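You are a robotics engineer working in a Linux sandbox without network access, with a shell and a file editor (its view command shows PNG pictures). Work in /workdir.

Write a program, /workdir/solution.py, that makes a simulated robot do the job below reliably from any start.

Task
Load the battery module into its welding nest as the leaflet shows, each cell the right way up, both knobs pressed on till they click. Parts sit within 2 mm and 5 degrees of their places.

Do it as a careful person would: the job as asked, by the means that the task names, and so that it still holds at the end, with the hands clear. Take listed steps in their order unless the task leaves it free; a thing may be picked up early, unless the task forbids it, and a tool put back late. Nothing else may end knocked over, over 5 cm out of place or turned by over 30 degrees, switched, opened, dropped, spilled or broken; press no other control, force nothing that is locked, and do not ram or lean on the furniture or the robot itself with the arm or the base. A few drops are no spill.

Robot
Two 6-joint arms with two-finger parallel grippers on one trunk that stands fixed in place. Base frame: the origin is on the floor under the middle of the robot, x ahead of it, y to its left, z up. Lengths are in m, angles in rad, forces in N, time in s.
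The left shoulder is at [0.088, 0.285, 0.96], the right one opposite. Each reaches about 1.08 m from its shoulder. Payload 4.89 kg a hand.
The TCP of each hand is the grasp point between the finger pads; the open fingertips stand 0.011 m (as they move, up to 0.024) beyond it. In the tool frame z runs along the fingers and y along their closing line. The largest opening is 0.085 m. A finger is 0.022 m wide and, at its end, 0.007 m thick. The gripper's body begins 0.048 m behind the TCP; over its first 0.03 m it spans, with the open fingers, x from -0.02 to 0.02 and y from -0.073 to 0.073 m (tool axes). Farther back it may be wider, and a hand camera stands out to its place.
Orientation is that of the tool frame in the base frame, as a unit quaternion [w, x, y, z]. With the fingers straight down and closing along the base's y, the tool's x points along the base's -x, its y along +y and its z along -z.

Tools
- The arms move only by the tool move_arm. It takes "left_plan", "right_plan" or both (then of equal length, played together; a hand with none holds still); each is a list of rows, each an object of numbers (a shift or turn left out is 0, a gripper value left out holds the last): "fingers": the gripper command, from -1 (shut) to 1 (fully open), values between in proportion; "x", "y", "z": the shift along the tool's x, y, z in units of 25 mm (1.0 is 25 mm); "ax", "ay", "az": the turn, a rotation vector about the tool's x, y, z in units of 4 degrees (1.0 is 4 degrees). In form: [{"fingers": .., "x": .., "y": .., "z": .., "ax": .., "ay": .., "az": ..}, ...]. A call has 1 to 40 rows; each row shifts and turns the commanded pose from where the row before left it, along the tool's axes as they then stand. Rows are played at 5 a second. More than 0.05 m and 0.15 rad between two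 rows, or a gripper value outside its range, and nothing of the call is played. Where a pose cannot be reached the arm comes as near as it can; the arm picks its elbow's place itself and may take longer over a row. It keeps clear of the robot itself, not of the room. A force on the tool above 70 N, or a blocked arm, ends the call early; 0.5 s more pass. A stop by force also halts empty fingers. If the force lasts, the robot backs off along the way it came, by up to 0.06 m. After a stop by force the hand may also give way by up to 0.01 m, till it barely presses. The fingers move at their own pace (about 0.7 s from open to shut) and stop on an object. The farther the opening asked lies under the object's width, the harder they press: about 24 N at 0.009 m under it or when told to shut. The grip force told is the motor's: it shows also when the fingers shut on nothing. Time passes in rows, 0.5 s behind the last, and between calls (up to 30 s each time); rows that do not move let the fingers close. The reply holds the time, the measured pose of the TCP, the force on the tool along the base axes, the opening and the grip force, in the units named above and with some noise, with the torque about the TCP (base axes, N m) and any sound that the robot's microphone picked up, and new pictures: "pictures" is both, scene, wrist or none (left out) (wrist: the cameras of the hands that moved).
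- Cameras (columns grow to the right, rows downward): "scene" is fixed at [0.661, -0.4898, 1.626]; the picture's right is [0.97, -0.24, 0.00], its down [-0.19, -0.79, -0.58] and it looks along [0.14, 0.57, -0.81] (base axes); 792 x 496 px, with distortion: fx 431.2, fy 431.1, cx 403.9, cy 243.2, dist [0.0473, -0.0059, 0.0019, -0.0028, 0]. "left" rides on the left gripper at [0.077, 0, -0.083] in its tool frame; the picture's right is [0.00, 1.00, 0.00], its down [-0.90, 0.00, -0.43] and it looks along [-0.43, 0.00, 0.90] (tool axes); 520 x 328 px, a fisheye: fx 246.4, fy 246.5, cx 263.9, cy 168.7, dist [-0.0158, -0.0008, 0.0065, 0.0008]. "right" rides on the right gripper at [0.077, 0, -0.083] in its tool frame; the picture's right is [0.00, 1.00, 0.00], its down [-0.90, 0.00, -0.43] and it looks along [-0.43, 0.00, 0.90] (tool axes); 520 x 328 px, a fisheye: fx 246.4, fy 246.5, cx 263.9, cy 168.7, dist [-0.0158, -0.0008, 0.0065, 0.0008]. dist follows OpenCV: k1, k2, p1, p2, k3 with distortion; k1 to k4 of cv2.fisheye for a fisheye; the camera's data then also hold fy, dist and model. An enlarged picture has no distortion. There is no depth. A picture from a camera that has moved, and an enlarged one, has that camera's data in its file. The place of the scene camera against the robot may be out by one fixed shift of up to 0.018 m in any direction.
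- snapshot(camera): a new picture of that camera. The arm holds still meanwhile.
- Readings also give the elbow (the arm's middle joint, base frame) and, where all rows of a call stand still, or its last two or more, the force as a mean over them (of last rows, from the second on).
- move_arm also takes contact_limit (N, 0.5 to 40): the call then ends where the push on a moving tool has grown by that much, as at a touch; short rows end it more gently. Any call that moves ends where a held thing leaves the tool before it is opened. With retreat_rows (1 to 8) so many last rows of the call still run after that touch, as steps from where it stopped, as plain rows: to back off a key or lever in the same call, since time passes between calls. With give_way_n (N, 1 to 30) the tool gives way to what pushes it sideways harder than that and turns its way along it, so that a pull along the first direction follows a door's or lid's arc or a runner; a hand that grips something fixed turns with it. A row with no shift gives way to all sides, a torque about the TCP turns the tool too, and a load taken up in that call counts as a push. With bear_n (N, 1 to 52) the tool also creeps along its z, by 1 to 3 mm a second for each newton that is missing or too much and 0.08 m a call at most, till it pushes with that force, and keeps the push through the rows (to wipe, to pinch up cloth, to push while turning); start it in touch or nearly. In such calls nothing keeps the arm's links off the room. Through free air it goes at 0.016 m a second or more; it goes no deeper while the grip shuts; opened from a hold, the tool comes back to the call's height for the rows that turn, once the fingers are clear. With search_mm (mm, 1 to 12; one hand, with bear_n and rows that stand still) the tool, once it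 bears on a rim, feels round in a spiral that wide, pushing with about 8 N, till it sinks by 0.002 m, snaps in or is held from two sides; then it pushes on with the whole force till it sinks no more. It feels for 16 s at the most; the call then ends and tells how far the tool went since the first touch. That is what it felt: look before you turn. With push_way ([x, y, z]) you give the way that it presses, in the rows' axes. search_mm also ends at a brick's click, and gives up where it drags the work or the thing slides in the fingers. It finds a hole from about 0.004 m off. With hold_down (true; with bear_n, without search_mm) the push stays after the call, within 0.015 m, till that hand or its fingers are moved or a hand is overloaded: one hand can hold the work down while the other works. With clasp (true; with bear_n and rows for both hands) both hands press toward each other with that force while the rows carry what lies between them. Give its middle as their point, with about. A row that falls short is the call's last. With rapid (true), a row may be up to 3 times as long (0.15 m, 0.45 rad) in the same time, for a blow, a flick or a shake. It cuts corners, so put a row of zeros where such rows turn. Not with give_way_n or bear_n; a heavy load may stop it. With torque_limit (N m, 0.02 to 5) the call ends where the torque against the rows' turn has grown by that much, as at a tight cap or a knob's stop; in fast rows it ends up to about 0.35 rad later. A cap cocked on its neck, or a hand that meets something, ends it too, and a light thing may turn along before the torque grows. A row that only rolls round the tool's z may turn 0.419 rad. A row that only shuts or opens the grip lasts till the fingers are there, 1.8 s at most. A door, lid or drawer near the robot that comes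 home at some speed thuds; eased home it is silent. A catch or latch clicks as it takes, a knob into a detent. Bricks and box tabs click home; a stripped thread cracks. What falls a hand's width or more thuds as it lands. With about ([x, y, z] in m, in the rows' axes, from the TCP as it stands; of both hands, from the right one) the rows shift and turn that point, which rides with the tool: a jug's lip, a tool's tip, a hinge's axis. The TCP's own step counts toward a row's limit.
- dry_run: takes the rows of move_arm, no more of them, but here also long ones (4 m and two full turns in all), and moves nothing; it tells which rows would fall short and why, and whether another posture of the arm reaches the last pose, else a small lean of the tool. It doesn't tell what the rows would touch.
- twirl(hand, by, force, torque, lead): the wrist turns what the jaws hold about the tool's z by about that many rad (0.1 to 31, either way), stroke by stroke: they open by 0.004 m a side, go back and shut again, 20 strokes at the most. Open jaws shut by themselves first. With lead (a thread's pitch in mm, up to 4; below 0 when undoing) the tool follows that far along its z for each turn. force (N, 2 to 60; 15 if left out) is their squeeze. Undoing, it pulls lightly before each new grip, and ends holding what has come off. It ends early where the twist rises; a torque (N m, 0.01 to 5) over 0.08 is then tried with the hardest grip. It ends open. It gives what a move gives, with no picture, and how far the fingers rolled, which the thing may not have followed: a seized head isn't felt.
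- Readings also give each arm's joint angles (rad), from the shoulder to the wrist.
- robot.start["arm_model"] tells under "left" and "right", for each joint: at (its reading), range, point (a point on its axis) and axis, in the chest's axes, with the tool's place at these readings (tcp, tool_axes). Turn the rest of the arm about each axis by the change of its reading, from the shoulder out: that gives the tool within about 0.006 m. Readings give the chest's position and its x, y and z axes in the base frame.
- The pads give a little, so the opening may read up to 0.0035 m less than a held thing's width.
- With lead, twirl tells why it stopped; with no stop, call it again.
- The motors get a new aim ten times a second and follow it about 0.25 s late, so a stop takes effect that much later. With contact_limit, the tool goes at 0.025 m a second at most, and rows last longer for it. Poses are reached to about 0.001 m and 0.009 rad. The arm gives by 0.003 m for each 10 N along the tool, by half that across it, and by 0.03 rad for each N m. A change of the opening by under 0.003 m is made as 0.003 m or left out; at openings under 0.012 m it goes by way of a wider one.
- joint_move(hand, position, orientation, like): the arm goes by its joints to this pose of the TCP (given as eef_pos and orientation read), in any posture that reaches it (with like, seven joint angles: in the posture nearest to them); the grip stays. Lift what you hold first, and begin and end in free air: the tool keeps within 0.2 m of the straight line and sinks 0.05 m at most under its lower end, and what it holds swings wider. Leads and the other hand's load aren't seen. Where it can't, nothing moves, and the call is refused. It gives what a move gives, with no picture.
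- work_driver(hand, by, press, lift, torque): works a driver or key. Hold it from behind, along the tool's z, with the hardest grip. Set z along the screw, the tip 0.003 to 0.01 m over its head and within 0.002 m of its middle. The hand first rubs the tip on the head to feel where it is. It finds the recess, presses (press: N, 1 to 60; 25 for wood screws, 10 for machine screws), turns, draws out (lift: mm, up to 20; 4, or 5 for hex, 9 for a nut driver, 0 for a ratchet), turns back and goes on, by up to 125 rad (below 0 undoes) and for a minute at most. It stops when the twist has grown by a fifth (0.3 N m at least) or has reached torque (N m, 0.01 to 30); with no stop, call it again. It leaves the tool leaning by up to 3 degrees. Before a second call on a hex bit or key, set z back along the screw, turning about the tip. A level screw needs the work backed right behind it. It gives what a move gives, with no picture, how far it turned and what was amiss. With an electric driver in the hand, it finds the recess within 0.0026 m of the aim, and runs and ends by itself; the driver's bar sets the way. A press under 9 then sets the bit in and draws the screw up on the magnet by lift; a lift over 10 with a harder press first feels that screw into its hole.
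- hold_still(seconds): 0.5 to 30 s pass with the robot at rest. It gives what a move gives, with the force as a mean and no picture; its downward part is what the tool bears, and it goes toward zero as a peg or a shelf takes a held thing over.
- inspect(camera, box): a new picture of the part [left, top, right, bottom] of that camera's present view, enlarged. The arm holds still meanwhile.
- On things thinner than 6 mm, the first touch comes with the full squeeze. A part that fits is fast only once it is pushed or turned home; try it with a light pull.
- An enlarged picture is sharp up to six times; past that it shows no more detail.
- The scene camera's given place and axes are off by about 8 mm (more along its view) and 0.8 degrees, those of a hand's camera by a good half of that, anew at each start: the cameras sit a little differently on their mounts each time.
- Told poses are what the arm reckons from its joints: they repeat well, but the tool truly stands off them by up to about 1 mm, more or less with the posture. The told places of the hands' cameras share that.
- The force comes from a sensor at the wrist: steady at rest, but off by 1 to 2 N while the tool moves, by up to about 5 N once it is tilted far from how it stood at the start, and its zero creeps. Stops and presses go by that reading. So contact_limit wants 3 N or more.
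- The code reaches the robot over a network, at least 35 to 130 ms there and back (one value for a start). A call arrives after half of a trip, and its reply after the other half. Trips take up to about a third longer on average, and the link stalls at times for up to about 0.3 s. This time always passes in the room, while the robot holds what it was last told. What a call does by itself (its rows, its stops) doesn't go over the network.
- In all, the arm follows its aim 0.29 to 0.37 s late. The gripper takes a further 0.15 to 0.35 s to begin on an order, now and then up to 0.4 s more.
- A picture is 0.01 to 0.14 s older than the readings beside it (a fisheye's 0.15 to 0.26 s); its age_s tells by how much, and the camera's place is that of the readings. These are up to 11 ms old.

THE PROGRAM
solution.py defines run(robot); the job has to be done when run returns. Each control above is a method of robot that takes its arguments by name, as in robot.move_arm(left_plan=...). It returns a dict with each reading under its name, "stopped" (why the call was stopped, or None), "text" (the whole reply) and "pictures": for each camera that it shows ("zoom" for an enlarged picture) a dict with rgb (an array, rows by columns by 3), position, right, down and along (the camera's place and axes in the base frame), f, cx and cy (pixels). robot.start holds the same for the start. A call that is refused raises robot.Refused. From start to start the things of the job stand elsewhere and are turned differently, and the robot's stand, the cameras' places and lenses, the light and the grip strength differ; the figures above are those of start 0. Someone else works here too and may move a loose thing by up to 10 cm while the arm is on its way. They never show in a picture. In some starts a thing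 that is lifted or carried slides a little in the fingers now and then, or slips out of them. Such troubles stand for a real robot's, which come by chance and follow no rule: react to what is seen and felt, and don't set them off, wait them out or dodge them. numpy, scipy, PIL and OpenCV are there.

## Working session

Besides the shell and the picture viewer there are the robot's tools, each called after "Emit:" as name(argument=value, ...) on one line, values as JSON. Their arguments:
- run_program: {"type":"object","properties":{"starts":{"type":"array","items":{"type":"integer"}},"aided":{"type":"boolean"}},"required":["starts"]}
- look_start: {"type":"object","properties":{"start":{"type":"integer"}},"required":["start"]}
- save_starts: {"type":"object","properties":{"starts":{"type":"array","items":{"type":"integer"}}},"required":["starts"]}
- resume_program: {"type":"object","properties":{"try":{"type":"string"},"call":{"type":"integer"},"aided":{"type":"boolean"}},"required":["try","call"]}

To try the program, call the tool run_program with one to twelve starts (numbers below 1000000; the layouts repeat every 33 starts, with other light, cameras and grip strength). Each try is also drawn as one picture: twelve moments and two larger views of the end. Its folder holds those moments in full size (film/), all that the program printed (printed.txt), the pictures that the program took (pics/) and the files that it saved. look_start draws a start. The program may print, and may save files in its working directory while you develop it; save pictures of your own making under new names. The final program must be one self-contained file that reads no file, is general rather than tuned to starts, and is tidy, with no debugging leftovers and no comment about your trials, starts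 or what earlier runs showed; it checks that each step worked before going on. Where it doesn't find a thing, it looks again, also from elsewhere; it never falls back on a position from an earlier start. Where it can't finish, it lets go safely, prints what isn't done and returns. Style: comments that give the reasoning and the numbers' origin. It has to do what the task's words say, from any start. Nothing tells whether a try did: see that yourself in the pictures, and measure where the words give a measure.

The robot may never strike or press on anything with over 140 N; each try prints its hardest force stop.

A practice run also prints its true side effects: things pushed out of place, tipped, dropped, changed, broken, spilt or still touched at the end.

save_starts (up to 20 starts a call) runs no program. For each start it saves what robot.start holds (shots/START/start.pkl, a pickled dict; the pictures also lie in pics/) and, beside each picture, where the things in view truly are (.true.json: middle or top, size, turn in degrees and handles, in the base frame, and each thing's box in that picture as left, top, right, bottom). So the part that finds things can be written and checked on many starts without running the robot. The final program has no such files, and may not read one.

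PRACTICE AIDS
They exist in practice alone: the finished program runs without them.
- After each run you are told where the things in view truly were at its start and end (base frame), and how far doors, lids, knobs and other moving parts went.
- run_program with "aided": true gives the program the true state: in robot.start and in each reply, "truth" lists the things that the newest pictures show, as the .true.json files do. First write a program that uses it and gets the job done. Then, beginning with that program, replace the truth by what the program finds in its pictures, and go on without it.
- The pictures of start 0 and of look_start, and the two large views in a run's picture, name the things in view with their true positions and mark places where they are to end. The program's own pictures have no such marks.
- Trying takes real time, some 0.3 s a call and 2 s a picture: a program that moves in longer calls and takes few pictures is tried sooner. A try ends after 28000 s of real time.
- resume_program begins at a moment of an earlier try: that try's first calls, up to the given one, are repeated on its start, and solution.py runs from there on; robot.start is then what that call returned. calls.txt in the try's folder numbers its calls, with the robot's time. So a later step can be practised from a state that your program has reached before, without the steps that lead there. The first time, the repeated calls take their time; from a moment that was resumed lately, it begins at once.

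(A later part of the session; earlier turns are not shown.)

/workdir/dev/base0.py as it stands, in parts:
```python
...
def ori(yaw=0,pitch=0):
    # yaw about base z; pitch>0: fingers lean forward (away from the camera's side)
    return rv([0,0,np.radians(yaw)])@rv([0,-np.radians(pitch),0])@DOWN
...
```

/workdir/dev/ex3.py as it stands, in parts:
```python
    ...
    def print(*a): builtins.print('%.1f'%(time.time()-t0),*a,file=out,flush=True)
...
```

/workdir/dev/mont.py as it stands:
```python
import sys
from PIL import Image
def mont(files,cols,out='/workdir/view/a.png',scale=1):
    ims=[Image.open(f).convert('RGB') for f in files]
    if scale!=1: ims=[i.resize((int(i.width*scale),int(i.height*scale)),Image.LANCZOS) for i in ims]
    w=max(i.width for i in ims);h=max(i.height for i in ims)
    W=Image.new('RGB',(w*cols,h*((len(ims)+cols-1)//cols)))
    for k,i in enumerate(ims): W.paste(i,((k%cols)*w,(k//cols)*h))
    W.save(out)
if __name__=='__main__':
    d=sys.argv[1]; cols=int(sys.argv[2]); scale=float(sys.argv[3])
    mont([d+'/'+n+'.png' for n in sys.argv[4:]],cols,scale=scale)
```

View /workdir/view/a.png

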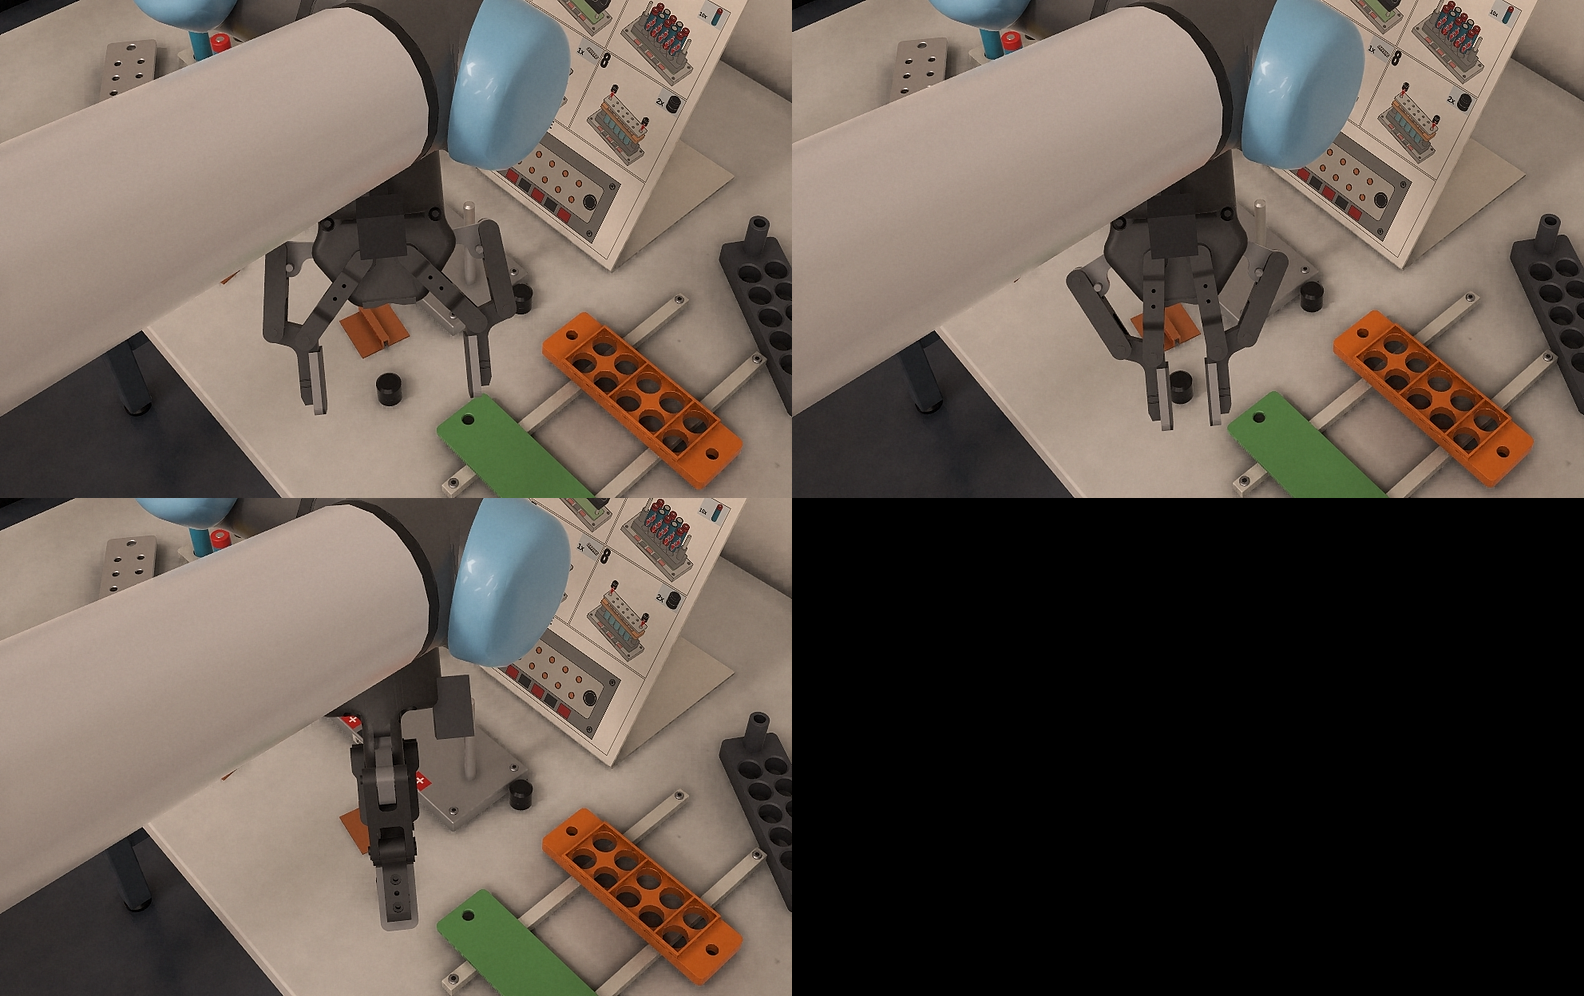

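```bash
cd /workdir
cat > dev/a_geom.py <<'EOF'
import itertools

import cv2
import numpy as np
from scipy.spatial.transform import Rotation

MM = 0.001
DEG = np.pi / 180
EX, EY, EZ = np.eye(3)


# ----------------------------------------------------------------------------------------------
# Poses are 4 x 4 matrices.
# ----------------------------------------------------------------------------------------------

def pose(p=(0, 0, 0), rotation=None):
    T = np.eye(4)
    T[:3, 3] = p
    if rotation is not None:
        T[:3, :3] = rotation
    return T


def turn(vector):
    return Rotation.from_rotvec(np.array(vector, float)).as_matrix()


def turn_vector(rotation):
    return Rotation.from_matrix(rotation).as_rotvec()


def shift(x=0.0, y=0.0, z=0.0):
    return pose((x, y, z))


def spin(axis, angle):
    return pose(rotation=turn(np.asarray(axis) * angle))


def inv(T):
    return pose(-T[:3, :3].T @ T[:3, 3], T[:3, :3].T)


def apply(T, points):
    return np.asarray(points, float) @ T[:3, :3].T + T[:3, 3]


def nudge(T, step):
    """T after a small step (shift, turn) in its own axes."""
    return T @ pose(step[:3], turn(step[3:]))


def offset(A, B):
    """The step that nudges A onto B."""
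    D = inv(A) @ B
    return np.r_[D[:3, 3], turn_vector(D[:3, :3])]


def unit(v):
    v = np.asarray(v, float)
    return v / np.maximum(np.linalg.norm(v, axis=-1, keepdims=True), 1e-12)


def wrap(angle):
    return (angle + np.pi) % (2 * np.pi) - np.pi


def yaw_of(T):
    return np.arctan2(T[1, 0], T[0, 0])


def tilt_of(T):
    return np.arccos(np.clip(T[2, 2], -1, 1))


def flat(x, y, z, yaw=0.0):
    return pose((x, y, z), turn(EZ * yaw))


def raised(T, height):
    return shift(z=height) @ T


def apart(A, B):
    return np.linalg.norm(A[:3, 3] - B[:3, 3])


def pointing_down(heading, pitch=0.0):
    """Tool orientation whose x (the camera's side) has this heading; pitch lifts the camera's side."""
    return spin(EZ, heading) @ spin(EX, np.pi) @ spin(EY, pitch)


class Kinematics:
    """Closed-form model of one arm (three parallel joints between a vertical one and a wrist)."""

    def __init__(self, model, chest):
        points, axes = np.array(model["point"]), np.array(model["axis"])
        self.side = np.sign(axes[0, 2])
        self.foot = np.asarray(chest) + np.r_[points[0, :2], points[1, 2]]
        across = axes[1]
        in_plane = lambda v: np.linalg.norm(v - (v @ across) * across)
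        self.upper = in_plane(points[3] - points[1])
        self.fore = in_plane(points[4] - points[3])
        self.wrist = abs((points[6] - points[5]) @ axes[5])
        self.hand = abs((np.array(model["tcp"]) - points[5]) @ axes[6])
        self.aside = (points[5] - points[0]) @ across
        self.limits = np.delete(np.array(model["range"]), 2, axis=0) + [0.1, -0.1]
        self.limits[2, 0] = 0.42   # a nearly straight elbow tracks badly; this costs 2 cm of reach
        self.limits[4] = 0.3, np.pi - 0.3   # stay off the wrist's singular postures

    def plane(self, q0):
        a = self.side * q0
        return np.array([np.cos(a), np.sin(a), 0]), np.array([-np.sin(a), np.cos(a), 0])

    def links(self, q):
        """Elbow, the wrist's three joints, and the tool's pose."""
        u, v = self.plane(q[0])
        elbow = self.foot + self.upper * (np.sin(q[1]) * u + np.cos(q[1]) * EZ)
        first = elbow + self.fore * (np.sin(q[1] + q[2]) * u + np.cos(q[1] + q[2]) * EZ)
        dip = q[1] + q[2] - q[3]
        e = np.cos(dip) * u - np.sin(dip) * EZ
        second = first + self.aside * v
        third = second + self.wrist * e
        z = -(np.cos(dip) * EZ + np.sin(dip) * u) * np.sin(q[4]) + self.side * np.cos(q[4]) * v
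        x = -e * np.cos(q[5]) - self.side * np.sin(q[5]) * np.cross(z, e)
        return elbow, first, second, third, pose(third + self.hand * z, np.c_[x, np.cross(z, x), z])

    def forward(self, q):
        return self.links(q)[-1]

    def joints(self, T, slack=0.0):
        """Elbow-up joint angles for a tool pose, or None where it is out of reach."""
        x, z = T[:3, 0], T[:3, 2]
        w = T[:3, 3] - self.hand * z - self.foot
        r = np.hypot(w[0], w[1])
        if r < 0.25:
            return None
        q0 = self.side * (np.arctan2(w[1], w[0]) - np.arcsin(self.aside / r))
        u, v = self.plane(q0)
        q4 = np.arccos(np.clip(self.side * z @ v, -1, 1))
        dip = np.arctan2(-z @ u, -z[2])
        e = np.cos(dip) * u - np.sin(dip) * EZ
        a, b = (w - self.wrist * e) @ u, (w - self.wrist * e)[2]
        c = (a * a + b * b - self.upper ** 2 - self.fore ** 2) / (2 * self.upper * self.fore)
        if abs(c) > 1:
            return None
        q2 = np.arccos(c)
        q1 = np.arctan2(a, b) - np.arctan2(self.fore * np.sin(q2), self.upper + self.fore * c)
        q5 = self.side * np.arctan2(np.cross(-e, x) @ z, -e @ x)
        q = np.array([q0, q1, q2, q1 + q2 - dip, q4, q5])
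        if np.any(q < self.limits[:, 0] - slack) or np.any(q > self.limits[:, 1] + slack):
            return None
        return q
EOF
cat > dev/t1.py <<'EOF'
exec(open('/workdir/dev/a_geom.py').read())
import pickle
for s in [0,1,7]:
    d=pickle.load(open(f'/workdir/shots/{s}/start.pkl','rb'))
    for h in ['left','right']:
        k=Kinematics(d['arm_model'][h],d['chest position'])
        q=np.delete(d[h+'_joint angles'],2); T=k.forward(q)
        print(h,k.foot,k.upper,k.fore,k.wrist,k.hand,k.aside,(T[:3,3]-d[h+'_eef_pos']).round(4),(k.joints(T)-q).round(4))
k=Kinematics(d['arm_model']['right'],d['chest position'])
print(k.forward([0.187, 0.576, 1.222, 1.175, 2.089, 0.969]).round(3), pickle.load(open('/workdir/runs/007_start1/g2_pose.pkl','rb')))
k=Kinematics(d['arm_model']['left'],d['chest position'])
print(k.forward([0.066, 0.426, 1.908, 2.419, 1.236, -1.323]).round(3)); exec(open('/workdir/dev/base0.py').read()); print(ori(-80,20).round(3))
print(pointing_down(np.pi,0.3).round(2))
EOF
python3 dev/t1.py
```

```text
left [0.06   0.42   0.9599] 0.425020978108949 0.39201265285681786 0.10006576000000003 0.24204294 -0.13405889999999995 [-0.0001  0.0001 -0.0001] [ 0. -0.  0.  0.  0.  0.]
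right [ 0.06   -0.42    0.9599] 0.4250297945329807 0.39201062484303173 0.10001079999999997 0.24209153 0.13396825999999995 [ 0.0003 -0.0005  0.0004] [-0.  0.  0.  0.  0. -0.]
left [0.06   0.4199 0.96  ] 0.4249930514470678 0.3919446490821487 0.09998048000000005 0.24205468000000002 -0.13405693999999996 [-0.0001  0.0005  0.0005] [ 0. -0.  0.  0.  0.  0.]
right [ 0.06   -0.4201  0.96  ] 0.42496009801966916 0.39203878628432043 0.09998643999999998 0.24209736 0.13402348 [-0.0001  0.0003 -0.0002] [0. 0. 0. 0. 0. 0.]
left [0.06   0.4201 0.96  ] 0.42501594756658717 0.3920619598768962 0.09999129000000004 0.24208295 -0.13396574 [ 0.0002 -0.0002  0.0001] [-0.  0. -0. -0.  0.  0.]
right [ 0.06   -0.4199  0.96  ] 0.4250275370757187 0.39198013962630196 0.10002279000000001 0.24209113000000002 0.13395323999999997 [ 0.0004 -0.     -0.    ] [ 0. -0.  0.  0.  0.  0.]
[[-0.819  0.406 -0.406  0.619]
 [ 0.574  0.577 -0.581 -0.3  ]
 [-0.001 -0.709 -0.706  0.999]
 [ 0.     0.     0.     1.   ]] (array([ 0.6201, -0.3001,  0.9992]), array([[-0.81776267,  0.4070953 , -0.40686317],
       [ 0.57555267,  0.57616102, -0.58032543],
       [-0.00182906, -0.70873965, -0.70546776]]), 0.0217, [0.187, 0.576, 0.0, 1.222, 1.175, 2.089, 0.969])
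[[-0.156  0.986  0.058  0.623]
 [ 0.928  0.167 -0.333  0.169]
 [-0.338  0.002 -0.941  0.857]
 [ 0.     0.     0.     1.   ]]
[[-0.163  0.985  0.059]
 [ 0.925  0.174 -0.337]
 [-0.342  0.    -0.94 ]]
[[-0.96  0.   -0.3   0.  ]
 [ 0.    1.    0.    0.  ]
 [ 0.3   0.   -0.96  0.  ]
 [ 0.    0.    0.    1.  ]]
```

```bash
cd /workdir && cat > dev/ex_base.py <<'EOF'
import pickle, time, builtins
from PIL import Image
T0=time.time(); LOG=open('log.txt','w')
def log(*a): builtins.print('%.1f'%(time.time()-T0),*a,file=LOG,flush=True)
a_=np.arctan2(0.4297,0.903)
MOUNT=pose([0.077,0,-0.083],np.array([[0,1,0],[-np.cos(a_),0,-np.sin(a_)],[-np.sin(a_),0,np.cos(a_)]]).T)
class A:
    def __init__(s,robot,h):
        s.r=robot; s.h=h; s.k=Kinematics(robot.start['arm_model'][h],robot.start['chest position']); s.read(robot.start); s.aim=s.T.copy()
    def read(s,r):
        q=r[s.h+'_orientation']; s.T=pose(r[s.h+'_eef_pos'],Rotation.from_quat(q[1:]+q[:1]).as_matrix()); s.last=r; s.w=r[s.h+'_grip_width']
    def play(s,poses,f=None,rest=2,**kw):
        rows=[];P=s.aim
        for T in poses:
            o=offset(P,T);P=T; rows.append(dict(zip(['x','y','z','ax','ay','az'],map(float,np.r_[o[:3]/0.025,o[3:]/(4*DEG)]))))
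        rows+=[{} for _ in range(rest)]
        if f is not None: rows[0]['fingers']=float(np.clip(2*f/0.085-1,-1,1))
        s.aim=P
        for i in range(0,len(rows),40):
            s.read(s.r.move_arm(**{s.h+'_plan':rows[i:i+40]},**kw))
            if s.last['stopped']: s.aim=s.T.copy(); break
        o=offset(P,s.T); r=s.last
        log(s.h,r['t'],'at',s.T[:3,3],'err',(o[:3]*1e3).round(1),(o[3:]/DEG).round(2),'F',r[s.h+'_contact_force'],r[s.h+'_wrist_torque'],'w',s.w,r[s.h+'_finger_force'],r['stopped'],r.get('sound',''))
        return r
    def swing(s,T,f=None):
        q0=s.k.joints(s.aim,0.3); q1=s.k.joints(T)
        if q1 is None: log('unreachable',T[:3,3]); return False
        n=1
        while True:
            P=[s.k.forward(q0+(q1-q0)*i/n) for i in range(n+1)]
            o=np.array([offset(a,b) for a,b in zip(P,P[1:])])
            if np.linalg.norm(o[:,:3],axis=1).max()<0.045 and np.linalg.norm(o[:,3:],axis=1).max()<0.14: break
            n+=1
        s.play(P[1:],f); return True
    def line(s,T,step=0.02,f=None,rest=2,**kw):
        o=offset(s.aim,T); n=max(1,int(np.ceil(max(np.linalg.norm(o[:3])/step,np.linalg.norm(o[3:])/0.12))))
        return s.play([nudge(s.aim,o*(i+1)/n) for i in range(n)],f,rest,**kw)
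    def view(s,P,dist,heading,pitch,off=-12):
        R=pointing_down(heading*DEG,pitch*DEG); a=(25.45+off)*DEG
        c=np.array(P)-dist*(R[:3,:3]@[-np.sin(a),0,np.cos(a)])
        R[:3,3]=c-R[:3,:3]@MOUNT[:3,3]
        if R[2,3]<0.89 and P[0]>0.78: log('too low',R[:3,3]); return False
        return s.swing(R)
    def save(s,r,key,name):
        p=dict(r['pictures'][key]); p['tool']=s.T; p['w']=s.w; p['hand']=s.h
        pickle.dump(p,open(name+'.pkl','wb')); Image.fromarray(p['rgb']).save(name+'.png')
    def snap(s,name): s.save(s.r.snapshot(camera=s.h),s.h,name)
    def zoom(s,P,rad,name):
        d=apply(inv(s.T@MOUNT),P); r=np.hypot(d[0],d[1]); u=np.array([263.9,168.7])+246.4*np.arctan2(r,d[2])*d[:2]/r
        w=246.4*np.arctan(rad/np.linalg.norm(d))
        s.save(s.r.inspect(camera=s.h,box=[int(max(0,u[0]-w)),int(max(0,u[1]-w)),int(min(520,u[0]+w)),int(min(328,u[1]+w))]),'zoom',name)
EOF
cat > dev/ex4.py <<'EOF'
def run(robot):
    R=A(robot,'right'); L=A(robot,'left')
    def series(a,name,P,rad,views,dist):
        for i,(h,p) in enumerate(views):
            if a.view(P,dist,h,p): a.zoom(P,rad,f'{name}{i}')
    L.swing(pointing_down(np.pi)+shift(0.6,0.5,1.05)-np.eye(4))
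    R.zoom(apply(R.T,[0,0,-0.005]),0.062,'fingersR0')
    R.zoom(apply(R.T,[0,0.046,-0.005]),0.025,'fingersR1')
    R.zoom(apply(R.T,[0,-0.046,-0.005]),0.025,'fingersR2')
    N=[0.83,-0.03,0.76]
    series(R,'nest',N,0.115,[(180,0),(180,-18),(135,-10),(90,15),(90,35),(45,30),(225,-15),(270,-5),(270,-20)],0.29)
    U=[0.857,-0.312,0.76]
    series(R,'upper',U,0.095,[(180,0),(180,-20),(135,10),(90,0),(90,25),(45,30),(270,0),(270,25)],0.235)
    series(R,'plate',[0.735,-0.31,0.754],0.095,[(180,0),(90,10),(270,-15)],0.2)
    series(R,'lower',[1.018,-0.345,0.77],0.1,[(180,-20),(30,25),(30,40),(150,-25),(210,-25),(60,40)],0.26)
    series(R,'bridge',[0.739,-0.094,0.746],0.04,[(180,0),(80,-20),(260,-20),(170,-25)],0.23)
    series(R,'knob',[0.70,-0.17,0.75],0.035,[(180,10),(260,-20),(170,-25)],0.2)
    R.swing(pointing_down(np.pi)+shift(0.6,-0.4,1.05)-np.eye(4))
    L.zoom(apply(L.T,[0,0,-0.005]),0.062,'fingersL0')
    series(L,'mask',[0.727,0.337,0.76],0.1,[(180,0),(180,-20),(135,10),(90,0),(270,25),(270,-20),(300,20)],0.235)
    series(L,'term',[0.626,0.154,0.746],0.04,[(180,0),(90,-20),(270,-20),(170,-25),(310,0)],0.23)
    series(L,'cell',[0.828,0.235,0.79],0.07,[(180,0),(180,-20),(90,10),(270,10)],0.23)
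EOF
cat dev/a_geom.py dev/ex_base.py dev/ex4.py > solution.py
```

```text
(no output)
```

Emit:
run_program(starts=[1])

```text
start 1: the program ran to its end; ended at 169 s after 94 calls; force stops 0; side effects: none; picture: runs/008_start1/film.png
truly, at the start (base frame, m): insulating plate middle [0.735, -0.31, 0.752], turned -90.0 degrees; lower cell frame middle [1.018, -0.345, 0.769], turned 59.0 degrees; upper cell frame middle [0.857, -0.312, 0.758], turned -90.0 degrees; battery cell middle [0.828, 0.339, 0.775], turned -90.0 degrees; battery cell middle [0.97, 0.431, 0.775], turned 9.0 degrees; battery cell middle [0.828, 0.287, 0.775], turned -90.0 degrees; battery cell middle [0.882, 0.287, 0.775], turned -90.0 degrees; battery cell middle [0.828, 0.235, 0.775], turned -90.0 degrees; battery cell middle [0.882, 0.235, 0.775], turned -90.0 degrees; battery cell middle [0.828, 0.183, 0.775], turned -90.0 degrees; battery cell middle [0.882, 0.183, 0.775], turned -90.0 degrees; battery cell middle [0.773, 0.088, 0.775], turned 54.0 degrees; battery cell middle [0.882, 0.131, 0.775], turned -90.0 degrees; bridge bus bar middle [0.683, 0.073, 0.746], turned -168.0 degrees; bridge bus bar middle [0.739, -0.094, 0.746], turned -11.0 degrees; terminal bus bar middle [0.626, 0.154, 0.746], turned -176.0 degrees
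truly, at the end (base frame, m): insulating plate middle [0.735, -0.31, 0.752], turned -90.0 degrees; lower cell frame middle [1.018, -0.345, 0.769], turned 59.0 degrees; upper cell frame middle [0.857, -0.312, 0.758], turned -90.0 degrees; battery cell middle [0.828, 0.339, 0.775], turned -90.0 degrees; battery cell middle [0.97, 0.431, 0.775], turned 9.0 degrees; battery cell middle [0.828, 0.287, 0.775], turned -90.0 degrees; battery cell middle [0.882, 0.287, 0.775], turned -90.0 degrees; battery cell middle [0.828, 0.235, 0.775], turned -90.0 degrees; battery cell middle [0.882, 0.235, 0.775], turned -90.0 degrees; battery cell middle [0.828, 0.183, 0.775], turned -90.0 degrees; battery cell middle [0.882, 0.183, 0.775], turned -90.0 degrees; battery cell middle [0.773, 0.088, 0.775], turned 54.0 degrees; battery cell middle [0.882, 0.131, 0.775], turned -90.0 degrees; bridge bus bar middle [0.683, 0.073, 0.746], turned -168.0 degrees; bridge bus bar middle [0.739, -0.094, 0.746], turned -11.0 degrees; terminal bus bar middle [0.626, 0.154, 0.746], turned -176.0 degrees
```

```bash
cd /workdir; grep -c . runs/008_start1/log.txt; grep -v "err" runs/008_start1/log.txt; cut -c1-110 runs/008_start1/log.txt | sed -n '2,14p;$p'; ls runs/008_start1/*.pkl | xargs -n1 basename | tr '\n' ' '; python3 dev/mont.py runs/008_start1 3 1 fingersR0 fingersR1 nest1 lower0 lower2 bridge3 knob2 term3 cell0
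```

```text
51
34.4 too low [ 0.857      -0.39376079  0.88247618]
34.4 too low [ 0.79185838 -0.37714162  0.8748842 ]
38.4 too low [ 0.857      -0.23023921  0.88247618]
54.2 too low [ 0.91247611 -0.40592425  0.88950527]
59.4 too low [ 0.95707575 -0.45052389  0.88950527]
5.3 right 5.8 at [ 0.8392 -0.03    0.9589] err [0.3 0.  0.1] [-0.11 -0.   -0.  ] F [-0.7, -0.3, -0.5] [0.03, -
7.3 right 7.8 at [ 0.7775 -0.0299  0.9528] err [-0.1  0.1 -0.5] [ 0.11  0.05 -0.02] F [-1.1, -0.2, -0.7] [0.02
9.7 right 10.4 at [ 0.8117 -0.0125  0.9574] err [ 0.2 -0.6  0.2] [-0.03  0.07 -0.16] F [-0.9, -0.5, -0.9] [0.0
12.2 right 13.2 at [ 0.8298 -0.0911  0.95  ] err [-0.3 -0.2 -0.3] [-0.18 -0.21  0.14] F [0.1, 1.1, 0.1] [-0.17
14.4 right 15.2 at [ 0.8306 -0.1522  0.9176] err [-0.2  0.6 -0.1] [ 0.   -0.03  0.26] F [-0.1, 1.9, 0.1] [-0.2
16.6 right 17.9 at [ 0.7536 -0.106   0.9281] err [ 0.3 -0.3 -0.4] [0.   0.25 0.05] F [-1.0, 1.3, -0.8] [-0.15,
20.1 right 24.0 at [ 0.7995 -0.0599  0.9546] err [0.4 0.4 0. ] [ 0.12 -0.    0.03] F [-0.5, 0.6, -0.3] [-0.1, 
22.3 right 26.5 at [ 0.8295 -0.0383  0.9593] err [ 0.4  0.5 -0.2] [ 0.16 -0.03 -0.01] F [-0.1, 0.3, -0.3] [-0.
24.1 right 28.3 at [ 0.8296 -0.0897  0.9511] err [ 0.3  0.4 -0.9] [0.01 0.13 0.08] F [0.0, 1.2, -0.2] [-0.2, 0
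26.6 right 32.1 at [ 0.8786 -0.3116  0.9057] err [ 0.7  0.4 -0.1] [ 0.   -0.34 -0.11] F [-0.6, -0.1, 0.1] [0.0
28.7 right 34.1 at [ 0.8285 -0.3122  0.9048] err [-0.4 -0.2 -0.3] [ 0.09 -0.04 -0.13] F [-0.8, 0.2, -0.9] [-0.
30.9 right 36.9 at [ 0.8902 -0.3458  0.8996] err [-0.1 -0.4 -0.2] [ 0.16 -0.    0.01] F [0.0, 0.4, 0.0] [-0.09
33.2 right 39.5 at [ 0.8572 -0.3342  0.9063] err [ 0.1  0.2 -0.7] [-0.24  0.08  0.08] F [-0.2, -0.7, -0.7] [0.
130.3 left 168.7 at [0.8289 0.2829 0.9238] err [-0.4 -0.9  0.6] [ 0.25 -0.02 -0.06] F [0.6, 0.2, -0.5] [-0.06,
bridge0.pkl bridge1.pkl bridge2.pkl bridge3.pkl cell0.pkl cell1.pkl cell2.pkl cell3.pkl fingersL0.pkl fingersR0.pkl fingersR1.pkl fingersR2.pkl knob0.pkl knob1.pkl knob2.pkl lower0.pkl lower1.pkl lower3.pkl lower4.pkl mask0.pkl mask1.pkl mask2.pkl mask3.pkl mask4.pkl mask5.pkl mask6.pkl nest0.pkl nest1.pkl nest2.pkl nest3.pkl nest4.pkl nest5.pkl nest6.pkl nest7.pkl nest8.pkl plate0.pkl plate1.pkl plate2.pkl term0.pkl term1.pkl term2.pkl term3.pkl term4.pkl upper0.pkl upper1.pkl upper2.pkl upper3.pkl upper6.pkl Traceback (most recent call last):
  File "/workdir/dev/mont.py", line 12, in <module>
    mont([d+'/'+n+'.png' for n in sys.argv[4:]],cols,scale=scale)
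    ~~~~^^^^^^^^^^^^^^^^^^^^^^^^^^^^^^^^^^^^^^^^^^^^^^^^^^^^^^^^^
  File "/workdir/dev/mont.py", line 4, in mont
    ims=[Image.open(f).convert('RGB') for f in files]
         ~~~~~~~~~~^^^
    fp = builtins.open(filename, "rb")
FileNotFoundError: [Errno 2] No such file or directory: 'runs/008_start1/lower2.png'
```

View /workdir/view/a.png

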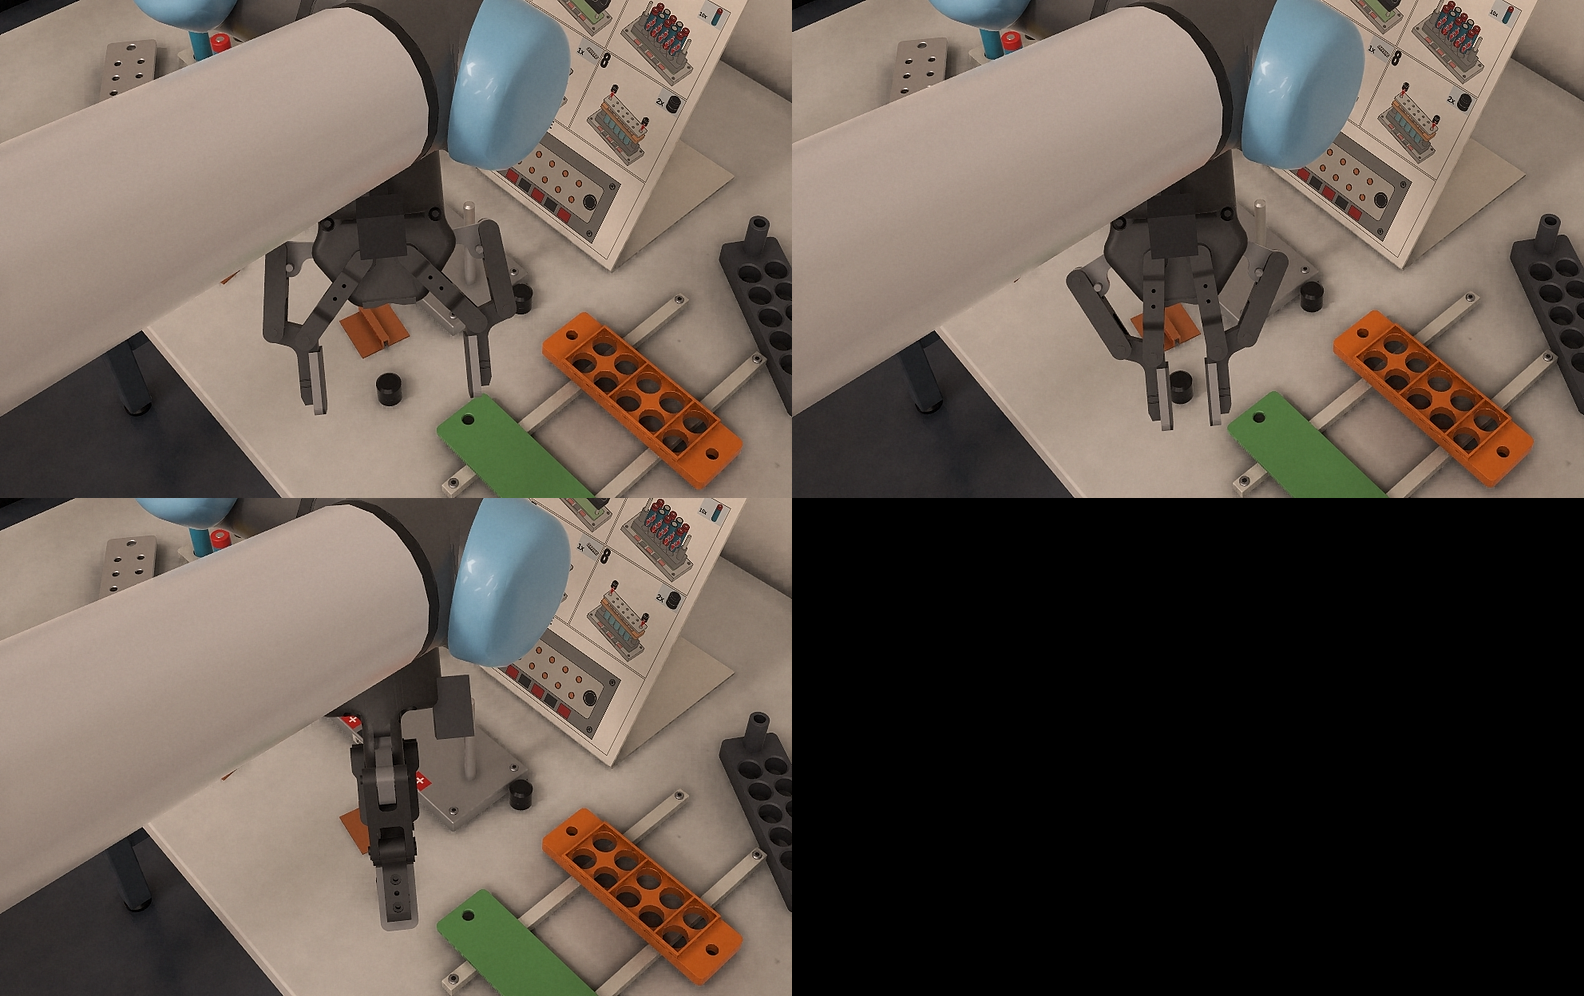

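```bash
cd /workdir && python3 dev/mont.py runs/008_start1 3 1 fingersR0 fingersR1 nest1 lower0 lower3 bridge3 knob2 term3 cell0
```

```text
(no output)
```

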